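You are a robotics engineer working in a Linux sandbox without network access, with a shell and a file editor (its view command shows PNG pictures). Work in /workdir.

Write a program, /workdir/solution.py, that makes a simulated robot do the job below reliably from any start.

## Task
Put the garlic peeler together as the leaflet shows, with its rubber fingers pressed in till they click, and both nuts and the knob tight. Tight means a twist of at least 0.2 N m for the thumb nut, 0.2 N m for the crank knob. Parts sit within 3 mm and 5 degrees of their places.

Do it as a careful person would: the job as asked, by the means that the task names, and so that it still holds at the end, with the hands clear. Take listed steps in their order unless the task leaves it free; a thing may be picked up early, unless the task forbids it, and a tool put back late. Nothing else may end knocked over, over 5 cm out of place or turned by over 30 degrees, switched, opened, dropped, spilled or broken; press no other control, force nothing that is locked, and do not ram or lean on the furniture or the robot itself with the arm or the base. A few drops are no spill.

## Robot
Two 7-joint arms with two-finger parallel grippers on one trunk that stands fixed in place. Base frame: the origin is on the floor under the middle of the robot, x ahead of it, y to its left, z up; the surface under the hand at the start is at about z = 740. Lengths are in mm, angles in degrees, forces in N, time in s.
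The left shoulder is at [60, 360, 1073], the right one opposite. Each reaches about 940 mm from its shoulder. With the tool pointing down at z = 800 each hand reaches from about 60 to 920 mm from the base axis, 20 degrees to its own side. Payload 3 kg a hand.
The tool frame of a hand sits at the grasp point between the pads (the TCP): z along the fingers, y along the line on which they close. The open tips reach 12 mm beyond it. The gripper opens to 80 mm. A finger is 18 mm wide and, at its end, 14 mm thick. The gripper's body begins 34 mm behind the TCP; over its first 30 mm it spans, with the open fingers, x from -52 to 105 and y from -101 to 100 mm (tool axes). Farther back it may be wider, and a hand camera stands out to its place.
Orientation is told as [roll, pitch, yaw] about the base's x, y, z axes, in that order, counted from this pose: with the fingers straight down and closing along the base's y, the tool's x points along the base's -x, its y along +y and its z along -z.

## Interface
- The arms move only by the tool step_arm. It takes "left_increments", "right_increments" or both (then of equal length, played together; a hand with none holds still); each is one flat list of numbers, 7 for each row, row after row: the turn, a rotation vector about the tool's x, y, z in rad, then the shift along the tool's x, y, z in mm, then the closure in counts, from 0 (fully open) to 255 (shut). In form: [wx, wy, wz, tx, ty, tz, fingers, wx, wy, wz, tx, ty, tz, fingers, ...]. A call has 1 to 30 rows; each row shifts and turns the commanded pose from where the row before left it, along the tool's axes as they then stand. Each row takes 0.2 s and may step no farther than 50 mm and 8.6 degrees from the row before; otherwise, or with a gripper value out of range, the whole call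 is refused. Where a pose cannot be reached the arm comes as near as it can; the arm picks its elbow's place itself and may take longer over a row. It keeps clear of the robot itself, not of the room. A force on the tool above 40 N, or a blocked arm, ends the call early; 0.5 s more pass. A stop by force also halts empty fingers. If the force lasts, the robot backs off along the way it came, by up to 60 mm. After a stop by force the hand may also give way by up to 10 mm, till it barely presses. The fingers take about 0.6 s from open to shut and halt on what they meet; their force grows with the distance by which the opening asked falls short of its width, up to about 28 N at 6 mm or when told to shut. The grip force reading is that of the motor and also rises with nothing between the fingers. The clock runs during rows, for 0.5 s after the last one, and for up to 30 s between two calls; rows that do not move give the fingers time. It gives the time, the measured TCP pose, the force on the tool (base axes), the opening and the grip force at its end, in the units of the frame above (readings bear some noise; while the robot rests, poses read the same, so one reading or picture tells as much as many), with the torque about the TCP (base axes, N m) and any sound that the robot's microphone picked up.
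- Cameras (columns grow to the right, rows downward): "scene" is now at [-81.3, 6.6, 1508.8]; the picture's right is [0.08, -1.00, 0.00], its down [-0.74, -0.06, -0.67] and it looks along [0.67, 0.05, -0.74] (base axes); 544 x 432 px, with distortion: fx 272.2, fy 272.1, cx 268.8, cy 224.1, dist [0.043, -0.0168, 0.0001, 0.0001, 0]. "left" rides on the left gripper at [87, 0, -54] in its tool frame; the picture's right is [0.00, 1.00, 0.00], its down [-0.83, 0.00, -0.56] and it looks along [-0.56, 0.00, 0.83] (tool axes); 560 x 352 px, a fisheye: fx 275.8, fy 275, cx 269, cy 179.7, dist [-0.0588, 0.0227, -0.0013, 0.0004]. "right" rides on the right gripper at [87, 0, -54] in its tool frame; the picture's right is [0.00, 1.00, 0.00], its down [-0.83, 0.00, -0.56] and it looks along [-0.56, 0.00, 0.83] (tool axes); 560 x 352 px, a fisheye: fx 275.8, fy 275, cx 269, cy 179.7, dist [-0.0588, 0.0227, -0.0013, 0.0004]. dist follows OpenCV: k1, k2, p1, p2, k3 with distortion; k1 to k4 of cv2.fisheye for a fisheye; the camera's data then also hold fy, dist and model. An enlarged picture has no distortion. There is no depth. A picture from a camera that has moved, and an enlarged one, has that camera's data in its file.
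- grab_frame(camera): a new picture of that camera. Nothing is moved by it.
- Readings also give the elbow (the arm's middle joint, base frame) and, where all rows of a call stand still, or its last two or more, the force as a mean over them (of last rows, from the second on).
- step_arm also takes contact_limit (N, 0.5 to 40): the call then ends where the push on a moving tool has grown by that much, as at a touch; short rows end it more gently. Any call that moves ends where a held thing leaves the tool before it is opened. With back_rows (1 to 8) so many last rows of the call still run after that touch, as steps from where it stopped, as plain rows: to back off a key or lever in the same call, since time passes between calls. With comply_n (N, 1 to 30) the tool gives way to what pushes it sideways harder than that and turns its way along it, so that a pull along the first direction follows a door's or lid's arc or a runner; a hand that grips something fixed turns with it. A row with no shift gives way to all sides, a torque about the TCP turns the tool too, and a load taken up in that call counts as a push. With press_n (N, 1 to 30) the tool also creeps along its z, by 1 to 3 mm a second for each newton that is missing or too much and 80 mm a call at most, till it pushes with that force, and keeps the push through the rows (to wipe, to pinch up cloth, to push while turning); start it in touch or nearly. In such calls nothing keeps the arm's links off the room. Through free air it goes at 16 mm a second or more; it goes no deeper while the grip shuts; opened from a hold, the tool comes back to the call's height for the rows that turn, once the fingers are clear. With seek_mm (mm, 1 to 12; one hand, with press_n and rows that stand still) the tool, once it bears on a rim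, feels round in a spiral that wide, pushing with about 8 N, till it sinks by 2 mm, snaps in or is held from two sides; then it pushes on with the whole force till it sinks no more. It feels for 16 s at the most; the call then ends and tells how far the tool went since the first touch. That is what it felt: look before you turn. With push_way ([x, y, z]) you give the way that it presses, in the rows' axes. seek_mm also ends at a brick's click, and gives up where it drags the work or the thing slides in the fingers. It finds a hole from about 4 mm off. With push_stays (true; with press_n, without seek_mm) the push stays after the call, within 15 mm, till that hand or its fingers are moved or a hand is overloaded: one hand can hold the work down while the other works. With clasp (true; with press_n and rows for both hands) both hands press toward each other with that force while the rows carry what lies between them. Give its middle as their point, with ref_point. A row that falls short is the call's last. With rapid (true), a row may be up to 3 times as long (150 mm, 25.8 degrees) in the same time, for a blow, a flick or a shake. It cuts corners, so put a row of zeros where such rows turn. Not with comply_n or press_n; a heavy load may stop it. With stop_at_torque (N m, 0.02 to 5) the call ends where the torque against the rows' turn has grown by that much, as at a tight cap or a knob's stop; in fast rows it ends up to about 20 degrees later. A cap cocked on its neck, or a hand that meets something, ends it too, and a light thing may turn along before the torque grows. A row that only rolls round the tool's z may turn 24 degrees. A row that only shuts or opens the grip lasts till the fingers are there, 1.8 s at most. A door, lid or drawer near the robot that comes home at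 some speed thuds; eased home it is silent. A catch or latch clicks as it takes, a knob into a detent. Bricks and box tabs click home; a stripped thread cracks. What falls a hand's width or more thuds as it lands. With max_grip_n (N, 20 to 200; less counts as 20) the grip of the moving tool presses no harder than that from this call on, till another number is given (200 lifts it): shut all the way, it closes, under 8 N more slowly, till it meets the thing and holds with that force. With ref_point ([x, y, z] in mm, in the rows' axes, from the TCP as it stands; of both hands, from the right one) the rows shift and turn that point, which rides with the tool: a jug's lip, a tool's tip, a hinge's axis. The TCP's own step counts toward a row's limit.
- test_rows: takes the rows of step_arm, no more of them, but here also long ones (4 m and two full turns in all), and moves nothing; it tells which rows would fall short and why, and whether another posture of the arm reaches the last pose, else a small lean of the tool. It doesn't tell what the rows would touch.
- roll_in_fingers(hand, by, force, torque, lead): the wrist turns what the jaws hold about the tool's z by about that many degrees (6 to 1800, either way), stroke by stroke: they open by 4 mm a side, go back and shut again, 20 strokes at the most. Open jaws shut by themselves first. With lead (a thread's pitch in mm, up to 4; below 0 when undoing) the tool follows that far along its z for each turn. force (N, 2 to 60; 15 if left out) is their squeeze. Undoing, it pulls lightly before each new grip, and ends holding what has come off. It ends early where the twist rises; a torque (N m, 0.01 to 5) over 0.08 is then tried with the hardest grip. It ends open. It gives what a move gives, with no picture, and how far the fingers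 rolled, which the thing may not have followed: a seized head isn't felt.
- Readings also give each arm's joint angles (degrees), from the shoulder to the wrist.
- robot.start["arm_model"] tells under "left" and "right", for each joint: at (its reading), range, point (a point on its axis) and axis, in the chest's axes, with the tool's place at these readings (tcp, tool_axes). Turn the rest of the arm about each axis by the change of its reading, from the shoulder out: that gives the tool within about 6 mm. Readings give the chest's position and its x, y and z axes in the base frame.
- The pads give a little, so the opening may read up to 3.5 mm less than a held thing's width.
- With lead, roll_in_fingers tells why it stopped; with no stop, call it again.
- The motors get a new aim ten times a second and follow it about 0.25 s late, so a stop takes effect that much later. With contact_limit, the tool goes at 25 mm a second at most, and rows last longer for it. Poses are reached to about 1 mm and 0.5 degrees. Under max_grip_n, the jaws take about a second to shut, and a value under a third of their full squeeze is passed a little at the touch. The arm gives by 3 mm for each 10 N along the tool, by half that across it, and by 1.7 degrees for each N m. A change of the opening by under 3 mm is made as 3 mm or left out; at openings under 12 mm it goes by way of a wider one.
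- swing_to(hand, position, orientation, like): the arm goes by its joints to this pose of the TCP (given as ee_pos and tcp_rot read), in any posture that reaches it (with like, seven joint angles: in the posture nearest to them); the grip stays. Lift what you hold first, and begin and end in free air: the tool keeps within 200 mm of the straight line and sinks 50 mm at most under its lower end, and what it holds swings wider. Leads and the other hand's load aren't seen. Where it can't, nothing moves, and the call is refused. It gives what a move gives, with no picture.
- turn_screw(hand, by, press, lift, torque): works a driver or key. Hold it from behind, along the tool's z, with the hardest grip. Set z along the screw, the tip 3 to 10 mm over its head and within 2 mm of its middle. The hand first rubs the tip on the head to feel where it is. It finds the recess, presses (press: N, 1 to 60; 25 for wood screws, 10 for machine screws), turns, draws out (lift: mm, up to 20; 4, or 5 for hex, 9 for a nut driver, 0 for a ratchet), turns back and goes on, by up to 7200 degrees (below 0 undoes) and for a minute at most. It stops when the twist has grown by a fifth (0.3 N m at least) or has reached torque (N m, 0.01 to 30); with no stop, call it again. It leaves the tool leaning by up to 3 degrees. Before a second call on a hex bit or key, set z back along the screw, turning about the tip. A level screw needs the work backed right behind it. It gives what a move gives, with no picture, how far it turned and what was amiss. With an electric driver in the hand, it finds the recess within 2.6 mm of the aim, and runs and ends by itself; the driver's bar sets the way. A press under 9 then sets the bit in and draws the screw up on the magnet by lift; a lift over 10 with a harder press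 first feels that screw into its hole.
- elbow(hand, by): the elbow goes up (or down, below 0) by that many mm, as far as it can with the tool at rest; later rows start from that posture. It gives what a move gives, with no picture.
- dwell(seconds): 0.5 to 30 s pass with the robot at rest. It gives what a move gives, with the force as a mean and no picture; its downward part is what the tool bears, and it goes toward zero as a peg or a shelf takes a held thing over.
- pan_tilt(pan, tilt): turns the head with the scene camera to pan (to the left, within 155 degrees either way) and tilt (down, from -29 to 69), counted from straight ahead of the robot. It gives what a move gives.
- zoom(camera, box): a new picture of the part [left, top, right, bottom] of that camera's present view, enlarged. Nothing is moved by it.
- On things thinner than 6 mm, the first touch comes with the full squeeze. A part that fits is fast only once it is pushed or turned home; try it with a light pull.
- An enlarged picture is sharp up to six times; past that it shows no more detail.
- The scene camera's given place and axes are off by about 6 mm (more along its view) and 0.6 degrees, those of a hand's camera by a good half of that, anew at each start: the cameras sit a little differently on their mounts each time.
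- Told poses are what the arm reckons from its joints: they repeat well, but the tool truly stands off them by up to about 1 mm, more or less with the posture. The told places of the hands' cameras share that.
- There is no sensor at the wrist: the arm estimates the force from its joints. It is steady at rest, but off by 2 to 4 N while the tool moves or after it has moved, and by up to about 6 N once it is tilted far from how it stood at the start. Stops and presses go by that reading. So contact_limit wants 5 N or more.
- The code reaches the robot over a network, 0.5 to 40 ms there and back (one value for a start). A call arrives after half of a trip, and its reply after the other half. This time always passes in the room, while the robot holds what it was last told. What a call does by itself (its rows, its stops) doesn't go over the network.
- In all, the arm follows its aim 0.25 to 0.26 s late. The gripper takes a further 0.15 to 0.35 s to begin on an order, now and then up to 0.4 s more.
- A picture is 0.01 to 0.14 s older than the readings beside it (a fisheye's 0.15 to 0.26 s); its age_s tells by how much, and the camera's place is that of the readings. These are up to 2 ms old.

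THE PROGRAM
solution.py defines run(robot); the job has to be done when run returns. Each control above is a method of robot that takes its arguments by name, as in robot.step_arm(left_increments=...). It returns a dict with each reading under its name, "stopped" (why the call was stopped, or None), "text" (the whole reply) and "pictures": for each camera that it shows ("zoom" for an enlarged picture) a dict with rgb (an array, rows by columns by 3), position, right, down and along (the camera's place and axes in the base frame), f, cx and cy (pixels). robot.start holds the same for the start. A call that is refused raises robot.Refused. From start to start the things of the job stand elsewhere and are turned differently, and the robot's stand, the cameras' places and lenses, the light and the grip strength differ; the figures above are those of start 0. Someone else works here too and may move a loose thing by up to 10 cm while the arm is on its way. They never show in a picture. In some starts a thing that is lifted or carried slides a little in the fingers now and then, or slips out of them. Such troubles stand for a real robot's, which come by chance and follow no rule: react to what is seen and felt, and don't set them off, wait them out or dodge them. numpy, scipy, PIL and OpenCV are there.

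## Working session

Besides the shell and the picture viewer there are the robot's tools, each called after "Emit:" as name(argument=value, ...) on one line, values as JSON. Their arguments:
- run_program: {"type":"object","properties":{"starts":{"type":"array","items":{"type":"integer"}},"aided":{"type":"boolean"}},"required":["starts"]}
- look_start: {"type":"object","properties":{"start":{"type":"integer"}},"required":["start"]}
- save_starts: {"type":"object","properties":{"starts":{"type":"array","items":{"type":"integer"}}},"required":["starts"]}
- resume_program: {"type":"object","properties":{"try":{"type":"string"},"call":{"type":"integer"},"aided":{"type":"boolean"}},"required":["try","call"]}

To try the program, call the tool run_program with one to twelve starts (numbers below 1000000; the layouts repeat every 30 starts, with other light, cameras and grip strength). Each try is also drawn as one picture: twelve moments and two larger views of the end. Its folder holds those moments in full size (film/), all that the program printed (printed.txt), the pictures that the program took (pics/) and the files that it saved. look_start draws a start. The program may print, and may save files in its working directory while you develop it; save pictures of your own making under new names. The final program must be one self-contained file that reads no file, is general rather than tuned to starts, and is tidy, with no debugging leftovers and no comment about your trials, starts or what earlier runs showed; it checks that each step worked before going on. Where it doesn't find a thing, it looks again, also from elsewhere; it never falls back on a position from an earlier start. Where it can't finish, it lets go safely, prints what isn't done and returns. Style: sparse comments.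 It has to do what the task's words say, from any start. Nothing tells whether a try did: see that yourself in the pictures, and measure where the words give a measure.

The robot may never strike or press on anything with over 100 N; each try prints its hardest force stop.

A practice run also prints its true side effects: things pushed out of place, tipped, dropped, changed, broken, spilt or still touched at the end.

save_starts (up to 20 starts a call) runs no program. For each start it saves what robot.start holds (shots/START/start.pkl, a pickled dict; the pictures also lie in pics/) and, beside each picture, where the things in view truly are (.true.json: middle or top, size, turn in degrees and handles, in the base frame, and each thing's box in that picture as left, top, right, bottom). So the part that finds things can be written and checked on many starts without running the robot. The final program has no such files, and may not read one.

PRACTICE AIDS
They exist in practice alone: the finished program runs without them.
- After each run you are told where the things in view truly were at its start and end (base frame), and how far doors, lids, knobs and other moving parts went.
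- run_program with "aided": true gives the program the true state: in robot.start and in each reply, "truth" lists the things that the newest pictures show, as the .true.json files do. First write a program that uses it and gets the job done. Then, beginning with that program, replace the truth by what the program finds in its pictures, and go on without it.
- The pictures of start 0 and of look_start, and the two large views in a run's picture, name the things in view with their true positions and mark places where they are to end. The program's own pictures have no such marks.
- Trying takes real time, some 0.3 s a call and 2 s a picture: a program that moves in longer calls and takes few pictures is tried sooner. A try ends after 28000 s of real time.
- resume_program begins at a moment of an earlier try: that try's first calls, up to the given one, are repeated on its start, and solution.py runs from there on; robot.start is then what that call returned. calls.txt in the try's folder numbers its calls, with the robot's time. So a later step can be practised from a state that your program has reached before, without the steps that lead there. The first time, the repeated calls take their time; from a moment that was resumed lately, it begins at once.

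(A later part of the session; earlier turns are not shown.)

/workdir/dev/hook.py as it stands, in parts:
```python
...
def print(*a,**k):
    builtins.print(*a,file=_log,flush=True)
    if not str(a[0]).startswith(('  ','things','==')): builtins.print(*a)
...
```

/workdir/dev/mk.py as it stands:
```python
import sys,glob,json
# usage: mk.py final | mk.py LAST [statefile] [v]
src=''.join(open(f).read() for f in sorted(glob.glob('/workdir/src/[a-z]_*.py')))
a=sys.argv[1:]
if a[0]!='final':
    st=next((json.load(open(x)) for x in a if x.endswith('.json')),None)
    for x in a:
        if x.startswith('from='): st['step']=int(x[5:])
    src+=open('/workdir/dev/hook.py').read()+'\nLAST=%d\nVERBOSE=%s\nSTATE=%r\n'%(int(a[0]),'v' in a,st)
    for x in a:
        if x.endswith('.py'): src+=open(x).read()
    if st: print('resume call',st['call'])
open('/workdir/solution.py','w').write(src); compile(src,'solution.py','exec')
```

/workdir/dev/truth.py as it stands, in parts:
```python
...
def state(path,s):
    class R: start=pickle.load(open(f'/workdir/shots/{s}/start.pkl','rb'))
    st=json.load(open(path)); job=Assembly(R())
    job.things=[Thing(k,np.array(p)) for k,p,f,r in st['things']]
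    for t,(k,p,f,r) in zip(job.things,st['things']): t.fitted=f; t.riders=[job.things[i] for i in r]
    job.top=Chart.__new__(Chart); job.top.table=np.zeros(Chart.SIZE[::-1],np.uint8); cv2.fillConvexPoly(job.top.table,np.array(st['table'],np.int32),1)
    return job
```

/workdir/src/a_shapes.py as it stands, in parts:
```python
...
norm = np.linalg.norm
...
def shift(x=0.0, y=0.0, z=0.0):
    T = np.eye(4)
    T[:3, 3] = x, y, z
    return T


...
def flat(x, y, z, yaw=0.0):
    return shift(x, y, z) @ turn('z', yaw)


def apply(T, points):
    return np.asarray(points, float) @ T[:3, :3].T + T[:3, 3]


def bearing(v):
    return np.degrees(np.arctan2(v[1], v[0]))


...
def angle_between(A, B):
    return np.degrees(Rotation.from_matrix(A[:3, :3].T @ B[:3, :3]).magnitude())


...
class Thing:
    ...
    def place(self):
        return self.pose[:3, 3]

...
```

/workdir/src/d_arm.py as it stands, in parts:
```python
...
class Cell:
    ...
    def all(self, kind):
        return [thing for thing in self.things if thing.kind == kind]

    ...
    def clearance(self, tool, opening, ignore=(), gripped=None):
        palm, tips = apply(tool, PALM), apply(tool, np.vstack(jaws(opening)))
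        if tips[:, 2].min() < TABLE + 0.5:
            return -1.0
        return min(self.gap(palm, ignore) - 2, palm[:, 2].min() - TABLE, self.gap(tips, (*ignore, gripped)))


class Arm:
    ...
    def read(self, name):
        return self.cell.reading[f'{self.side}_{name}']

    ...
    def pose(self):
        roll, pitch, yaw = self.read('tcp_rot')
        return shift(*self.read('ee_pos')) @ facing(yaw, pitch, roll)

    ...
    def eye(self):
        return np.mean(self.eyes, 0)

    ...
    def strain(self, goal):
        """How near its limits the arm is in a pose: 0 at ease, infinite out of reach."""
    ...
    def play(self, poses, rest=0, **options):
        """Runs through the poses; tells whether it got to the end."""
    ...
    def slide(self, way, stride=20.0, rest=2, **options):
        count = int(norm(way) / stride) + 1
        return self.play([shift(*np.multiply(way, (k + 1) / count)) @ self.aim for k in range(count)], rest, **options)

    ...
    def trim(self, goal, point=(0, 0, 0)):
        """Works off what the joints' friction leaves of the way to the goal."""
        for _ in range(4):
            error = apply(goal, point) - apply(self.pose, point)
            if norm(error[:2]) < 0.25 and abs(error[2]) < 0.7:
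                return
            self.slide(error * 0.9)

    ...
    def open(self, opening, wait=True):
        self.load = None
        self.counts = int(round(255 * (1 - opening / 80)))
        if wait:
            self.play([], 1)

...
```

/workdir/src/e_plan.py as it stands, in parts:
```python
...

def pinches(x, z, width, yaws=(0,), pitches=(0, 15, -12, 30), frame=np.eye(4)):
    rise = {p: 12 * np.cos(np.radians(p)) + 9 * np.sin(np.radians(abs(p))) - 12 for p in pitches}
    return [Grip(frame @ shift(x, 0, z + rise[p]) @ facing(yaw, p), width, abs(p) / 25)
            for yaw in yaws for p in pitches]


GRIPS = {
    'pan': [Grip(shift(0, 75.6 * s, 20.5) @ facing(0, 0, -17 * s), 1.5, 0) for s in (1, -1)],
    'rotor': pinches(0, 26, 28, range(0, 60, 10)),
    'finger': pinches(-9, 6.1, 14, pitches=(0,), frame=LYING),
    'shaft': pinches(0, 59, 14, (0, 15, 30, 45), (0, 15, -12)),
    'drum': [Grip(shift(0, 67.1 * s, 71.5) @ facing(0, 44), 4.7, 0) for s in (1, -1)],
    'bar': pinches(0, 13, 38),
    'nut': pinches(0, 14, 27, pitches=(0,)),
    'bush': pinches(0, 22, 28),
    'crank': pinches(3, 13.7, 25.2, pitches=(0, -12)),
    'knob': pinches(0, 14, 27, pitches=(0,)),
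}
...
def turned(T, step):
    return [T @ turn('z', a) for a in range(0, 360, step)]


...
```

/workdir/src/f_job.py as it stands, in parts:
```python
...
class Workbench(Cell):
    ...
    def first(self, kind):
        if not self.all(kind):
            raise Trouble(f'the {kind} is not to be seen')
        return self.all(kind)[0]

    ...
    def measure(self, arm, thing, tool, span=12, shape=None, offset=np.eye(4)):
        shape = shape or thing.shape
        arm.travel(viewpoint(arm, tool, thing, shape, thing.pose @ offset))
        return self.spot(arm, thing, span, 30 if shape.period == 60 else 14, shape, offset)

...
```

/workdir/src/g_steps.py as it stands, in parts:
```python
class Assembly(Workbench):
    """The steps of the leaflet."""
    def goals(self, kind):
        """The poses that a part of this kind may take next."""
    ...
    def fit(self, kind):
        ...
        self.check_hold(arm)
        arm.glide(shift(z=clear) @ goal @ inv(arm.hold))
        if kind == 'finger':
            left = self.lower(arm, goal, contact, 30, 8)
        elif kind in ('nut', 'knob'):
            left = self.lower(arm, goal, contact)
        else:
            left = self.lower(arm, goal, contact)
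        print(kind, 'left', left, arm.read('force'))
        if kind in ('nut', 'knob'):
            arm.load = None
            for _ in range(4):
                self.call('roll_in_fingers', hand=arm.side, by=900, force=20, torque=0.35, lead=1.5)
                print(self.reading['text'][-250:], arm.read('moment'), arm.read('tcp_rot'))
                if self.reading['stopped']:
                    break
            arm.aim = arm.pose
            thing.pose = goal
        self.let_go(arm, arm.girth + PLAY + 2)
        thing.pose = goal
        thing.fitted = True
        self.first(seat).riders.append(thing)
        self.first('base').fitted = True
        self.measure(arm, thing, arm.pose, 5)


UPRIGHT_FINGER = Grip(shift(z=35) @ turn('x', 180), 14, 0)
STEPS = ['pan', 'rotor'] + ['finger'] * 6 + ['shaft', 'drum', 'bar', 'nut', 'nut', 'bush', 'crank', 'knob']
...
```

```bash
cd /workdir; cut -c1-200 runs/015_start0/log.txt | head -42; cat > /tmp/d1.py <<'E'
exec(open('/workdir/dev/truth.py').read())
job=state('runs/015_start0/state10.json',0); d=job.first('bar')
print([(t.kind,t.place.round(1).tolist()) for t in job.things if t.kind in('leaflet','drum','shaft')])
for arm in job.arms:
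  for g in GRIPS['bar']:
    for name,poses,kw in(('pick',turned(d.pose,180),dict(gripped=d)),('goal',job.goals('bar'),dict(ignore=(d,)))):
        print(arm.side,name,' '.join('%.1f/%.1f'%(arm.strain(T@g.tool),min(job.clearance(shift(z=z)@T@g.tool,50,**kw) for z in(0,12,28,50))) for T in poses))
E
timeout 100 python /tmp/d1.py
```

```text
== step 9 drum call 226 t 369 real 0
  #227 t374 elbow l {'hand': 'left' 'by': 400} p[732.5 68.8 907.9] e[0.3 0.4 -0.2] F[0 -1 1] w27.6 [42 45 -24 81 21 57 -38] 
  #228 t379  l  p[589.9 -159.6 899.4] e[0.1 -0.2 0.5] F[1 -2 0] w16.4 [69 42 -32 106 -34 -6 -120] 
  [1] l spot drum share 0.98 d[-1.2  0.2  0.2] r[0. 0. 0.] -> [ 666.  -199.2  740.3] yaw 2.8 lean 0.0
  #230 t383  l  p[635.1 -258.4 846.8] e[-0.2 0.5 -1.0] F[0 0 2] w16.4  
  [2] l spot drum share 0.98 d[-0.1 -0.1  0.2] r[ 0.  0. -0.] -> [ 665.8 -199.3  740.5] yaw 152.8 lean 0.0
      both 0.99 d[ 0.1  0.1 -0.2] -> [ 665.9 -199.2  740.3] yaw 152.8 lean 0.0
  #232 t384  l  p[635.1 -259.2 838.3] e[-0.2 -0.3 0.5] F[-2 0 2] w16.4  
  #233 t385  l  p[635.1 -259.2 838.2] e[-0.3 -0.5 0.9] F[-2 0 2] w16.4  
  #234 t386  l  p[635.1 -259.0 837.5] e[-0.5 -0.6 0.6] F[-2 0 2] w16.4  
  #235 t389  l {'contact_limit': 9} p[635.4 -258.5 811.7] e[-0.2 -0.1 0.5] F[-1 0 2] w16.4  
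  #236 t390  l  p[635.5 -258.5 811.7] e[-0.1 -0.1 0.5] F[-1 0 3] w3.1  
  #237 t390  l  p[635.4 -258.5 811.7] e[-0.2 -0.1 0.5] F[-1 0 2] w3.1  
  #238 t392  l  p[635.6 -258.4 836.4] e[0.0 -0.0 0.2] F[0 0 2] w3.1  
  #239 t394  l  p[636.1 -258.5 856.7] e[0.5 -0.1 0.5] F[0 2 2] w3.1  
  [3] l check_hold drum share 0.99 d[3.2 0.8 0.1] r[-0.3 -0.2 -0.6] -> [ 667.4 -200.7  786.6] yaw 153.1 lean 0.8
  #241 t401  l  p[726.5 22.4 1022.4] e[-1.3 -1.3 0.9] F[-3 0 -2] w3.1 [29 28 -7 94 47 41 -42] 
  #242 t405  l  p[723.6 203.2 1023.8] e[-1.1 -0.9 2.3] F[-2 1 1] w3.1 [17 30 -18 90 55 78 62] 
  [4] l spot base share 0.84 d[ 0.  -0.2 -0.6] r[ 0.  0. -0.] -> [711.3  96.6 739.7] yaw 97.0 lean 0.0
  #244 t408  l  p[645.7 109.3 950.4] e[-0.7 1.1 -1.1] F[1 4 -1] w3.1  
  [5] l check_hold drum share 0.98 d[0.3 0.3 0. ] r[-0.   0.9 -0.3] -> [710.4  97.9 880.6] yaw 81.9 lean 0.4
  #246 t409  l  p[647.4 107.8 951.8] e[0.6 -0.6 0.5] F[0 4 -1] w3.1  
  #247 t413  l  p[646.7 109.3 848.7] e[-0.1 0.9 -0.1] F[0 1 0] w3.1 [25 35 -12 107 67 56 48] 
  #248 t414  l  p[646.6 109.3 848.7] e[-0.3 1.6 -0.1] F[-1 1 0] w3.1  
  #249 t415  l  p[646.6 108.1 848.4] e[-0.6 1.1 -0.4] F[0 2 0] w3.1  
  #250 t416  l  p[646.6 108.1 848.4] e[-0.8 0.7 -0.8] F[0 2 0] w3.1  
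  #251 t418  l  p[646.6 109.2 849.0] e[-1.0 1.3 -0.5] F[1 1 0] w3.1  
  #252 t421  l {'contact_limit': 9} p[645.5 108.2 832.0] e[-2.1 0.3 5.8] F[-3 1 1] w3.1  stopped in row 14 (left hand): the force on the tool changed by as much as was asked; the commanded pose now li
drum left 4.843058044898726 [-3.2, 0.9, 1.0]
  #253 t422  l  p[645.5 108.0 832.0] e[0.0 -0.2 0.0] F[0 0 0] w17.1  
  #254 t424  l  p[646.9 108.1 852.2] e[1.4 -0.1 0.2] F[-1 1 0] w17.1  
  #255 t425  l  p[646.7 108.2 892.2] e[1.2 0.0 0.2] F[0 2 0] w17.1  
  #256 t427  l  p[722.8 182.0 917.9] e[-0.1 0.2 -0.1] F[-1 -1 3] w17.1  
  [6] l spot drum share 0.95 d[ 1.1 -0.6  0.5] r[0. 0. 0.] -> [712.5  95.9 758.8] yaw 82.0 lean 0.0
== step 10 bar call 257 t 427 real 76
Traceback (most recent call last):
  File "solution.py", line 1437, in run
    job.fit(STEPS[i])
    ~~~~~~~^^^^^^^^^^
  File "solution.py", line 1318, in fit
    arm, goal = self.fetch(kind)
                ~~~~~~~~~~^^^^^^
[('leaflet', [840.0, -77.0, 740.0]), ('shaft', [710.8, 96.2, 784.4]), ('drum', [712.5, 95.9, 758.8])]
left pick inf/-3.9 0.0/-3.9
left goal inf/4.3 0.0/4.3
left pick inf/-4.2 0.0/-3.7
left goal inf/6.3 0.0/6.2
left pick inf/-4.1 0.0/-4.1
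left goal inf/2.0 0.0/2.0
left pick inf/-4.2 0.0/0.9
left goal inf/8.9 0.0/8.6
right pick 0.0/-3.9 inf/-3.9
right goal 0.5/4.3 inf/4.3
right pick 0.0/-4.2 inf/-3.7
right goal inf/6.3 inf/6.2
right pick 0.0/-4.1 inf/-4.1
right goal 0.1/2.0 inf/2.0
right pick 0.0/-4.2 inf/0.9
right goal inf/8.9 inf/8.6
```

```bash
cd /workdir; python - <<'E'
p='src/e_plan.py'; s=open(p).read()
s=s.replace("""def pinches(x, z, width, yaws=(0,), pitches=(0, 15, -12, 30), frame=np.eye(4)):""","""def pinches(x, z, width, yaws=(0,), pitches=(0, 15, -12, 30), frame=np.eye(4), cost=0.0):""").replace("width, abs(p) / 25)","width, cost + abs(p) / 25)")
s=s.replace("'bar': pinches(0, 13, 38),","'bar': [grip for x in (0, 20, -20, 40, -40) for grip in pinches(x, 13.5, 38, cost=abs(x) / 50)],")
open(p,'w').write(s)
p='src/d_arm.py'; s=open(p).read()
s=s.replace("""        for _ in range(4):
            error = apply(goal, point) - apply(self.pose, point)
            if norm(error[:2]) < 0.25 and abs(error[2]) < 0.7:""","""        for limit in (0.35, 0.5, 0.7):
            error = apply(goal, point) - apply(self.pose, point)
            if norm(error[:2]) < limit and abs(error[2]) < 1.2:""").replace("self.slide(error * 0.9)","self.slide(error * 0.8)")
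open(p,'w').write(s)
p='src/g_steps.py'; s=open(p).read()
s=s.replace("""        print(kind, 'left', left, arm.read('force'))
""","""        print(kind, 'left', left, arm.read('force'))
        if left > 2.5 and kind not in ('nut', 'knob'):
            way = [float(v) for v in -arm.pose[2, :3]]
            if left > contact - 3:
                arm.play([], 3, press_n=10, seek_mm=3, push_way=way)
            else:
                arm.play([], 10, press_n=8, comply_n=2, push_way=way)
            arm.aim = arm.pose
            print('then', (arm.pose @ arm.hold)[:3, 3] - goal[:3, 3], angle_between(arm.pose @ arm.hold, goal))
""")
open(p,'w').write(s)
E
python dev/mk.py 16 runs/011_start0/state09.json v
```

```text
resume call 226
```

Emit:
resume_program(try="011_start0", call=226)

```text
start 0: the program ran to its end; ended at 467 s after 52 calls; force stops 0; side effects: none; picture: runs/016_start0/film.png
truly, at the start (base frame, mm): peeler base middle [712.0, 97.0, 798.0], turned -83.0 degrees; skin pan middle [811.0, 340.0, 751.0], turned -99.0 degrees; peeler rotor middle [472.0, 275.0, 757.0], turned -104.0 degrees; drive shaft middle [490.0, -247.0, 790.0], turned -90.0 degrees; peeling drum middle [667.0, -199.0, 776.0], turned -91.0 degrees; bearing bar middle [579.0, 18.0, 757.0], turned -83.0 degrees; brass bush middle [433.0, 160.0, 749.0], turned 70.0 degrees; peeler crank middle [467.0, 447.0, 764.0], turned -112.0 degrees; rubber finger middle [439.0, -323.0, 747.0], turned 146.0 degrees; rubber finger middle [436.0, -175.0, 747.0], turned -114.0 degrees; rubber finger middle [417.0, -119.0, 747.0], turned -59.0 degrees; rubber finger middle [430.0, 75.0, 747.0], turned 100.0 degrees; rubber finger middle [468.0, -51.0, 747.0], turned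 -46.0 degrees; rubber finger middle [559.0, -151.0, 747.0], turned -143.0 degrees; thumb nut middle [413.0, -39.0, 748.0], turned 113.0 degrees; thumb nut middle [709.0, -78.0, 748.0], turned 127.0 degrees
truly, at the end (base frame, mm): peeler base middle [712.0, 97.0, 798.0], turned -83.0 degrees; skin pan middle [712.0, 97.0, 766.0], turned -87.0 degrees; peeler rotor middle [712.0, 97.0, 782.0], turned -84.0 degrees; drive shaft middle [712.0, 97.0, 830.0], turned -24.0 degrees; peeling drum middle [713.0, 98.0, 794.0], turned -164.0 degrees; bearing bar middle [712.0, 96.0, 837.0], turned -83.0 degrees; brass bush middle [433.0, 160.0, 749.0], turned 70.0 degrees; peeler crank middle [467.0, 447.0, 764.0], turned -112.0 degrees; rubber finger middle [439.0, -323.0, 747.0], turned 146.0 degrees; rubber finger middle [436.0, -175.0, 747.0], turned -114.0 degrees; rubber finger middle [417.0, -119.0, 747.0], turned -59.0 degrees; rubber finger middle [745.0, 121.0, 787.0], turned -105.0 degrees; rubber finger middle [749.0, 81.0, 788.0], turned -58.0 degrees; rubber finger middle [559.0, -151.0, 747.0], turned -143.0 degrees; thumb nut middle [413.0, -39.0, 748.0], turned 113.0 degrees; thumb nut middle [709.0, -78.0, 748.0], turned 127.0 degrees
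drum left 2.8851832284597094 [-0.4, -0.2, 2.7]
then [ 0.17 -0.19  2.97] 0.24982234045049367
bar left 10.97206309121782 [-1.4, -0.9, -0.5]
then [ 0.12 -0.21 10.97] 0.22645383569684163
Traceback (most recent call last):
  File "solution.py", line 1445, in run
    job.fit(STEPS[i])
    ~~~~~~~^^^^^^^^^^
  File "solution.py", line 1318, in fit
    arm, goal = self.fetch(kind)
                ~~~~~~~~~~^^^^^^
  File "solution.py", line 1272, in fetch
    self.set_aside(thing, lambda: self.planner(thing))
    ~~~~~~~~~~~~~~^^^^^^^^^^^^^^^^^^^^^^^^^^^^^^^^^^^^
  File "solution.py", line 1215, in set_aside
    raise Trouble(f'the {thing.kind} is out of reach')
<run_path>.Trouble: the nut is out of reach
```

```bash
cd /workdir; cut -c1-300 runs/016_start0/log.txt | grep -A3 -E "contact_limit" | grep -E "stopped|press|left|then" ; cat > /tmp/d1.py <<'E'
exec(open('/workdir/dev/truth.py').read())
job=state('runs/016_start0/state11.json',0)
print([(t.kind,t.place.round(1).tolist()) for t in job.things if t.kind in('leaflet','drum','shaft','bar')])
for d in job.all('nut'):
 for arm in job.arms:
  for g in GRIPS['nut']:
    for name,poses,kw in(('pick',turned(d.pose,60),dict(gripped=d)),('goal',job.goals('nut')[::3],dict(ignore=(d,)))):
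        print(arm.side,name,' '.join('%.1f/%.1f'%(arm.strain(T@g.tool),min(job.clearance(shift(z=z)@T@g.tool,39,**kw) for z in(0,12,28,50))) for T in poses))
E
timeout 100 python /tmp/d1.py
```

```text
  #247 t416  l {'contact_limit': 9} p[646.2 107.1 830.2] e[-0.2 0.5 4.4] F[0 0 3] w3.1  stopped in row 17 (left hand): the force on the tool changed by as much as was asked; the commanded pose now lies on the row's line as far along as the tool got
drum left 2.8851832284597094 [-0.4, -0.2, 2.7]
  #248 t418  l {'press_n': 8 'comply_n': 2 'push_way': [-0.6743023875837234 0.009021709513219156 0.7384002294530719]} p[646.3 107.1 830.2] e[0.1 0.0 0.0] F[-2 0 8] w3.1  
then [ 0.17 -0.19  2.97] 0.24982234045049367
  #272 t458  l {'contact_limit': 9} p[714.1 77.0 857.4] e[0.7 0.1 12.4] F[-1 -1 0] w37.8  stopped in row 16 (left hand): the force on the tool changed by as much as was asked; the commanded pose now lies on the row's line as far along as the tool got
bar left 10.97206309121782 [-1.4, -0.9, -0.5]
  #273 t460  l {'press_n': 8 'comply_n': 2 'push_way': [-0.25544575793579055 -0.005062252294103466 0.9668101356286665]} p[714.0 76.9 857.4] e[-0.1 -0.1 0.0] F[-1 0 4] w37.8  
then [ 0.12 -0.21 10.97] 0.22645383569684163
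[('leaflet', [840.0, -77.0, 740.0]), ('bar', [711.4, 96.5, 832.6]), ('shaft', [711.1, 96.6, 783.7]), ('drum', [712.7, 97.5, 758.3])]
left pick 0.4/-6.6 0.9/2.2 1.0/-4.0 0.5/-6.6 0.4/-6.9 0.4/-4.0
left goal inf/0.5 0.1/0.4 0.0/0.4 0.0/0.5 0.0/0.4 0.1/0.4
right pick 0.0/-6.6 0.0/2.2 0.0/-4.0 0.1/-6.6 inf/-6.9 0.1/-4.0
right goal 0.0/0.5 0.1/0.4 0.4/0.4 inf/0.5 0.1/0.4 0.0/0.4
left pick 0.1/24.0 0.4/23.7 inf/26.0 0.1/24.0 0.0/23.7 0.0/28.0
left goal inf/0.5 0.1/0.4 0.0/0.4 0.0/0.5 0.0/0.4 0.1/0.4
right pick 0.1/24.0 0.0/23.7 0.0/26.0 0.1/24.0 0.4/23.7 inf/28.0
right goal 0.0/0.5 0.1/0.4 0.4/0.4 inf/0.5 0.1/0.4 0.0/0.4
```

```bash
cd /workdir; python - <<'E'
p='src/e_plan.py'; s=open(p).read()
s=s.replace("'nut': pinches(0, 14, 27,","'nut': pinches(0, 15.5, 27,").replace("'knob': pinches(0, 14, 27,","'knob': pinches(0, 15.5, 27,")
open(p,'w').write(s)
p='src/g_steps.py'; s=open(p).read()
s=s.replace("if left > 2.5 and kind not in ('nut', 'knob'):","if left > 3.5 and kind not in ('nut', 'knob'):").replace("if left > contact - 3:","if True:")
s=s.replace("        self.measure(arm, thing, arm.pose, 5)\n","        self.measure(arm, thing, arm.pose, 5)\n        thing.pose = goal\n")
open(p,'w').write(s)
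E
python dev/mk.py 16 runs/011_start0/state09.json v
```

```text
resume call 226
```

Emit:
resume_program(try="011_start0", call=226)

```text
start 0: the program ran to its end; ended at 902 s after 118 calls; force stops 0; side effects: none; picture: runs/017_start0/film.png
truly, at the start (base frame, mm): peeler base middle [712.0, 97.0, 798.0], turned -83.0 degrees; skin pan middle [811.0, 340.0, 751.0], turned -99.0 degrees; peeler rotor middle [472.0, 275.0, 757.0], turned -104.0 degrees; drive shaft middle [490.0, -247.0, 790.0], turned -90.0 degrees; peeling drum middle [667.0, -199.0, 776.0], turned -91.0 degrees; bearing bar middle [579.0, 18.0, 757.0], turned -83.0 degrees; brass bush middle [433.0, 160.0, 749.0], turned 70.0 degrees; peeler crank middle [467.0, 447.0, 764.0], turned -112.0 degrees; rubber finger middle [439.0, -323.0, 747.0], turned 146.0 degrees; rubber finger middle [436.0, -175.0, 747.0], turned -114.0 degrees; rubber finger middle [417.0, -119.0, 747.0], turned -59.0 degrees; rubber finger middle [430.0, 75.0, 747.0], turned 100.0 degrees; rubber finger middle [468.0, -51.0, 747.0], turned -46.0 degrees; rubber finger middle [559.0, -151.0, 747.0], turned -143.0 degrees; thumb nut middle [413.0, -39.0, 748.0], turned 113.0 degrees; thumb nut middle [709.0, -78.0, 748.0], turned 127.0 degrees
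truly, at the end (base frame, mm): peeler base middle [711.0, 97.0, 798.0], turned -83.0 degrees; skin pan middle [711.0, 97.0, 766.0], turned -89.0 degrees; peeler rotor middle [711.0, 97.0, 782.0], turned -84.0 degrees; drive shaft middle [711.0, 97.0, 830.0], turned -24.0 degrees; peeling drum middle [710.0, 97.0, 794.0], turned -167.0 degrees; bearing bar middle [711.0, 97.0, 837.0], turned -83.0 degrees; brass bush middle [433.0, 160.0, 749.0], turned 70.0 degrees; peeler crank middle [467.0, 447.0, 764.0], turned -112.0 degrees; rubber finger middle [439.0, -323.0, 747.0], turned 146.0 degrees; rubber finger middle [436.0, -175.0, 747.0], turned -114.0 degrees; rubber finger middle [417.0, -119.0, 747.0], turned -59.0 degrees; rubber finger middle [744.0, 121.0, 787.0], turned -105.0 degrees; rubber finger middle [749.0, 81.0, 788.0], turned -58.0 degrees; rubber finger middle [559.0, -151.0, 747.0], turned -143.0 degrees; thumb nut middle [723.0, 0.0, 850.0], turned 87.0 degrees; thumb nut middle [699.0, 194.0, 850.0], turned -34.0 degrees
1.6, 2.0]
then [-6.5   1.03  5.1 ] 2.6328437255650696
bar left 11.13332043958826 [-1.0, 0.0, 0.4]
then [-0.59  0.41  1.  ] 0.06531033436976078
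nut left 8.694459249756278 [-2.0, -0.7, -1.2]
es: [-159.0, 73.3, 123.1, 138.1, -54.1, 97.9, 16.9]
right_elbow: [-186.0, -527.9, 1207.0]
chest position: [-0.1, 0.1, 1073.0]
chest axes: [[1.0, 0.0, 0.0], [0.0, 1.0, 0.0], [0.0, 0.0, 1.0]]
head pan, tilt: [3.1, 49.9]
fingers rolled: 900.0
strokes: 7 [0.15, -0.13, 0.01] [-0.9, -0.4, -83.0]
es: [-159.0, 73.3, 123.1, 138.1, -54.0, 97.9, 16.9]
right_elbow: [-186.0, -527.9, 1207.0]
chest position: [-0.1, 0.1, 1073.0]
chest axes: [[1.0, 0.0, 0.0], [0.0, 1.0, 0.0], [0.0, 0.0, 1.0]]
head pan, tilt: [3.1, 49.9]
fingers rolled: 900.0
strokes: 7 [-0.12, -0.29, 0.03] [-1.8, -0.5, -83.6]
ow: [-186.0, -527.9, 1207.0]
chest position: [-0.1, 0.1, 1073.0]
chest axes: [[1.0, 0.0, 0.0], [0.0, 1.0, 0.0], [0.0, 0.0, 1.0]]
head pan, tilt: [3.1, 49.9]
fingers rolled: 439.0
strokes: 5
stopped: the twist at the wrist rose to the torque asked for [-0.03, -0.2, 0.15] [-0.1, -2.0, -168.6]
nut left 8.715843586977826 [1.0, -0.5, 0.0]
es: [-159.0, 73.3, 123.1, 138.1, -54.0, 97.8, 16.8]
right_elbow: [-186.0, -527.9, 1207.0]
chest position: [-0.1, 0.1, 1073.0]
chest axes: [[1.0, 0.0, 0.0], [0.0, 1.0, 0.0], [0.0, 0.0, 1.0]]
head pan, tilt: [3.1, 49.9]
fingers rolled: 900.0
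strokes: 7 [0.1, -0.41, 0.1] [0.9, 0.4, -83.0]
es: [-159.0, 73.2, 123.1, 138.1, -54.0, 97.8, 16.8]
right_elbow: [-186.0, -527.9, 1207.0]
chest position: [-0.1, 0.1, 1073.0]
chest axes: [[1.0, 0.0, 0.0], [0.0, 1.0, 0.0], [0.0, 0.0, 1.0]]
head pan, tilt: [3.1, 49.9]
fingers rolled: 900.0
strokes: 7 [-0.1, -0.17, 0.06] [1.2, 0.3, -83.4]
ow: [-186.0, -527.9, 1207.0]
chest position: [-0.1, 0.1, 1073.0]
chest axes: [[1.0, 0.0, 0.0], [0.0, 1.0, 0.0], [0.0, 0.0, 1.0]]
head pan, tilt: [3.1, 49.9]
fingers rolled: 470.0
strokes: 5
stopped: the twist at the wrist rose to the torque asked for [-0.31, -0.21, -0.11] [-0.5, 1.1, 160.8]
Traceback (most recent call last):
  File "solution.py", line 1446, in run
    job.fit(STEPS[i])
    ~~~~~~~^^^^^^^^^^
  File "solution.py", line 1318, in fit
    arm, goal = self.fetch(kind)
                ~~~~~~~~~~^^^^^^
  File "solution.py", line 1272, in fetch
    self.set_aside(thing, lambda: self.planner(thing))
    ~~~~~~~~~~~~~~^^^^^^^^^^^^^^^^^^^^^^^^^^^^^^^^^^^^
  File "solution.py", line 1215, in set_aside
    raise Trouble(f'the {thing.kind} is out of reach')
<run_path>.Trouble: the bush is out of reach
```

```bash
cd /workdir; cut -c1-330 runs/017_start0/log.txt | grep -E "press|roll_in|==" ; cat > /tmp/d1.py <<'E'
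exec(open('/workdir/dev/truth.py').read())
job=state('runs/017_start0/state13.json',0)
print([(t.kind,t.place.round(1).tolist()) for t in job.things if t.fitted])
for d in job.all('bush'):
 for arm in job.arms[:1]:
  for g in GRIPS['bush']:
    for name,poses,kw in(('pick',turned(d.pose,60),dict(gripped=d)),('goal',job.goals('bush')[::3],dict(ignore=(d,)))):
        print(arm.side,name,' '.join('%.1f/%.1f'%(arm.strain(T@g.tool),min(job.clearance(shift(z=z)@T@g.tool,39,**kw) for z in(0,12,28,50))) for T in poses))
E
timeout 100 python /tmp/d1.py
```

```text
== step 9 drum call 226 t 369 real 0
  #249 t432  l {'press_n': 10 'seek_mm': 3 'push_way': [-0.6743023875837234 0.020618883234445926 0.7381674279952039]} p[640.1 111.2 831.9] e[-5.0 4.0 -1.4] F[2 2 7] w3.1  the left tool went since the first touch: [-4.6 3.3 -0.8]
== step 10 bar call 254 t 439 real 109
  #277 t480  l {'press_n': 10 'seek_mm': 3 'push_way': [-0.25713279315469617 -0.0033732820289213597 0.9663701918275509]} p[713.4 77.5 847.8] e[0.0 1.0 -10.1] F[-1 0 -1] w37.8  the left tool went since the first touch: [-0.1 1.0 -10.1] | stopped in row 3 (left hand): it sank and bears again or is held from two sides; the commande
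== step 11 nut call 282 t 486 real 177
  #304 t581 roll_in_fingers l {'hand': 'left' 'by': 900 'force': 20 'torque': 0.35 'lead': 1.5} p[722.6 -1.3 863.6] e[0.0 -0.6 -1.4] F[0 -1 0] w42.0 [22 52 10 70 -8 59 -51] fingers rolled: 900.0 | strokes: 7
  #305 t644 roll_in_fingers l {'hand': 'left' 'by': 900 'force': 20 'torque': 0.35 'lead': 1.5} p[722.6 -1.1 861.9] e[0.0 -0.4 -3.1] F[-2 0 2] w42.0 [20 53 13 69 -10 60 -51] fingers rolled: 900.0 | strokes: 7
  #306 t684 roll_in_fingers l {'hand': 'left' 'by': 900 'force': 20 'torque': 0.35 'lead': 1.5} p[724.1 -0.8 862.4] e[1.5 -0.1 -2.6] F[-1 1 -1] w42.3 [11 56 26 67 -23 63 -130] fingers rolled: 439.0 | strokes: 5 | stopped: the twist at the wrist rose to the torque asked for
== step 12 nut call 311 t 689 real 630
  #336 t793 roll_in_fingers l {'hand': 'left' 'by': 900 'force': 20 'torque': 0.35 'lead': 1.5} p[699.1 192.7 863.5] e[-0.2 0.3 -1.6] F[-2 0 -1] w42.0 [2 35 14 102 -12 44 -61] fingers rolled: 900.0 | strokes: 7
  #337 t855 roll_in_fingers l {'hand': 'left' 'by': 900 'force': 20 'torque': 0.35 'lead': 1.5} p[699.0 193.5 862.8] e[-0.3 1.1 -2.3] F[-2 1 -1] w42.0 [1 35 15 102 -14 44 -60] fingers rolled: 900.0 | strokes: 7
  #338 t895 roll_in_fingers l {'hand': 'left' 'by': 900 'force': 20 'torque': 0.35 'lead': 1.5} p[698.7 193.8 863.3] e[-0.6 1.4 -1.8] F[0 3 0] w42.3 [-18 40 36 101 -32 48 -165] fingers rolled: 470.0 | strokes: 5 | stopped: the twist at the wrist rose to the torque asked for
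== step 13 bush call 344 t 902 real 1045
[('base', [712.9, 96.6, 739.0]), ('bar', [712.9, 96.6, 831.0]), ('shaft', [712.4, 96.3, 783.7]), ('rotor', [712.4, 96.2, 762.3]), ('pan', [713.4, 96.6, 753.9]), ('drum', [712.9, 96.6, 757.5]), ('finger', [745.3, 121.5, 766.5]), ('finger', [749.4, 81.0, 766.9]), ('nut', [699.7, 193.7, 841.0]), ('nut', [726.1, -0.5, 841.0])]
left pick 0.1/28.0 0.2/28.0 inf/28.0 0.2/28.0 0.1/28.0 0.1/28.0
left goal 0.0/-0.4 0.0/-0.8 0.0/-0.8 0.1/-0.8 inf/-0.4 0.7/-0.8 0.1/-0.8 0.0/-0.8
left pick 0.0/28.0 0.2/28.0 inf/28.0 0.1/28.0 0.0/28.0 0.0/28.0
left goal 0.0/-0.3 0.0/-0.8 0.0/-0.8 0.1/-0.8 inf/0.1 inf/-0.8 0.1/-0.8 0.0/-0.8
left pick 0.1/28.0 inf/28.0 inf/14.0 0.1/28.0 0.1/28.0 0.0/28.0
left goal 0.0/0.1 0.0/-0.8 0.0/-0.8 0.1/-0.8 inf/-0.3 0.6/-0.8 0.1/-0.8 0.0/-0.8
left pick 0.0/23.0 0.2/28.0 inf/28.0 0.1/28.0 0.0/27.6 0.0/28.0
left goal 0.0/-0.1 inf/-0.8 1.2/-0.8 0.1/-0.8 inf/0.0 inf/-0.8 0.1/-0.8 0.0/-0.8
```

```bash
cd /workdir
cat > /tmp/x1.py <<'E'

STEPS[11:13]=[]
_fit=Assembly.fit
def fit(self,kind):
    b=self.first('base'); b.pose=flat(*b.place[:2],739.6,bearing(b.pose[:,0]))
    Z=dict(pan=14,rotor=25,shaft=45.5,drum=18.5,bar=92,bush=92,crank=110,finger=27)
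    for t in self.things:
        if t.fitted and t.kind in Z:
            t.pose=t.pose.copy(); t.pose[2,3]=739.6+Z[t.kind]
            if t.kind!='finger': t.pose[:2,3]=b.place[:2]
    _fit(self,kind)
Assembly.fit=fit
E
sed -i "s/if left > 3.5 and kind not in ('nut', 'knob'):/if left > 3.5 and kind not in ('nut', 'knob', 'drum'):/; s/print(self.reading\['text'\]\[-250:\], /print(self.reading['stopped'], /; s/for _ in range(4):/for _ in range(3):/" src/g_steps.py
python dev/mk.py 14 runs/011_start0/state09.json v /tmp/x1.py
```

```text
resume call 226
```

Emit:
resume_program(try="011_start0", call=226)

```text
start 0: the program ran to its end; ended at 480 s after 56 calls; force stops 0; side effects: none; picture: runs/018_start0/film.png
truly, at the start (base frame, mm): peeler base middle [712.0, 97.0, 798.0], turned -83.0 degrees; skin pan middle [811.0, 340.0, 751.0], turned -99.0 degrees; peeler rotor middle [472.0, 275.0, 757.0], turned -104.0 degrees; drive shaft middle [490.0, -247.0, 790.0], turned -90.0 degrees; peeling drum middle [667.0, -199.0, 776.0], turned -91.0 degrees; bearing bar middle [579.0, 18.0, 757.0], turned -83.0 degrees; brass bush middle [433.0, 160.0, 749.0], turned 70.0 degrees; peeler crank middle [467.0, 447.0, 764.0], turned -112.0 degrees; rubber finger middle [439.0, -323.0, 747.0], turned 146.0 degrees; rubber finger middle [436.0, -175.0, 747.0], turned -114.0 degrees; rubber finger middle [417.0, -119.0, 747.0], turned -59.0 degrees; rubber finger middle [430.0, 75.0, 747.0], turned 100.0 degrees; rubber finger middle [468.0, -51.0, 747.0], turned -46.0 degrees; rubber finger middle [559.0, -151.0, 747.0], turned -143.0 degrees; thumb nut middle [413.0, -39.0, 748.0], turned 113.0 degrees; thumb nut middle [709.0, -78.0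, 748.0], turned 127.0 degrees
truly, at the end (base frame, mm): peeler base middle [712.0, 97.0, 798.0], turned -83.0 degrees; skin pan middle [712.0, 97.0, 766.0], turned -87.0 degrees; peeler rotor middle [712.0, 97.0, 782.0], turned -84.0 degrees; drive shaft middle [712.0, 97.0, 830.0], turned -24.0 degrees; peeling drum middle [713.0, 97.0, 794.0], turned -26.0 degrees; bearing bar middle [712.0, 97.0, 837.0], turned -83.0 degrees; brass bush middle [433.0, 160.0, 749.0], turned 70.0 degrees; peeler crank middle [467.0, 447.0, 764.0], turned -112.0 degrees; rubber finger middle [439.0, -323.0, 747.0], turned 146.0 degrees; rubber finger middle [436.0, -175.0, 747.0], turned -114.0 degrees; rubber finger middle [417.0, -119.0, 747.0], turned -59.0 degrees; rubber finger middle [745.0, 121.0, 787.0], turned -105.0 degrees; rubber finger middle [749.0, 81.0, 788.0], turned -58.0 degrees; rubber finger middle [559.0, -151.0, 747.0], turned -143.0 degrees; thumb nut middle [413.0, -39.0, 748.0], turned 113.0 degrees; thumb nut middle [709.0, -78.0, 748.0], turned 127.0 degrees
drum left 0.39715557454599093 [-0.7, -2.4, 2.7]
bar left 11.205807861219455 [-0.8, -0.1, -0.6]
then [-0.12  0.53  1.21] 0.6069365034336097
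Traceback (most recent call last):
  File "solution.py", line 1446, in run
    job.fit(STEPS[i])
    ~~~~~~~^^^^^^^^^^
  File "solution.py", line 1464, in fit
    _fit(self,kind)
    ~~~~^^^^^^^^^^^
  File "solution.py", line 1318, in fit
    arm, goal = self.fetch(kind)
                ~~~~~~~~~~^^^^^^
  File "solution.py", line 1272, in fetch
    self.set_aside(thing, lambda: self.planner(thing))
    ~~~~~~~~~~~~~~^^^^^^^^^^^^^^^^^^^^^^^^^^^^^^^^^^^^
  File "solution.py", line 1215, in set_aside
    raise Trouble(f'the {thing.kind} is out of reach')
<run_path>.Trouble: the bush is out of reach
```

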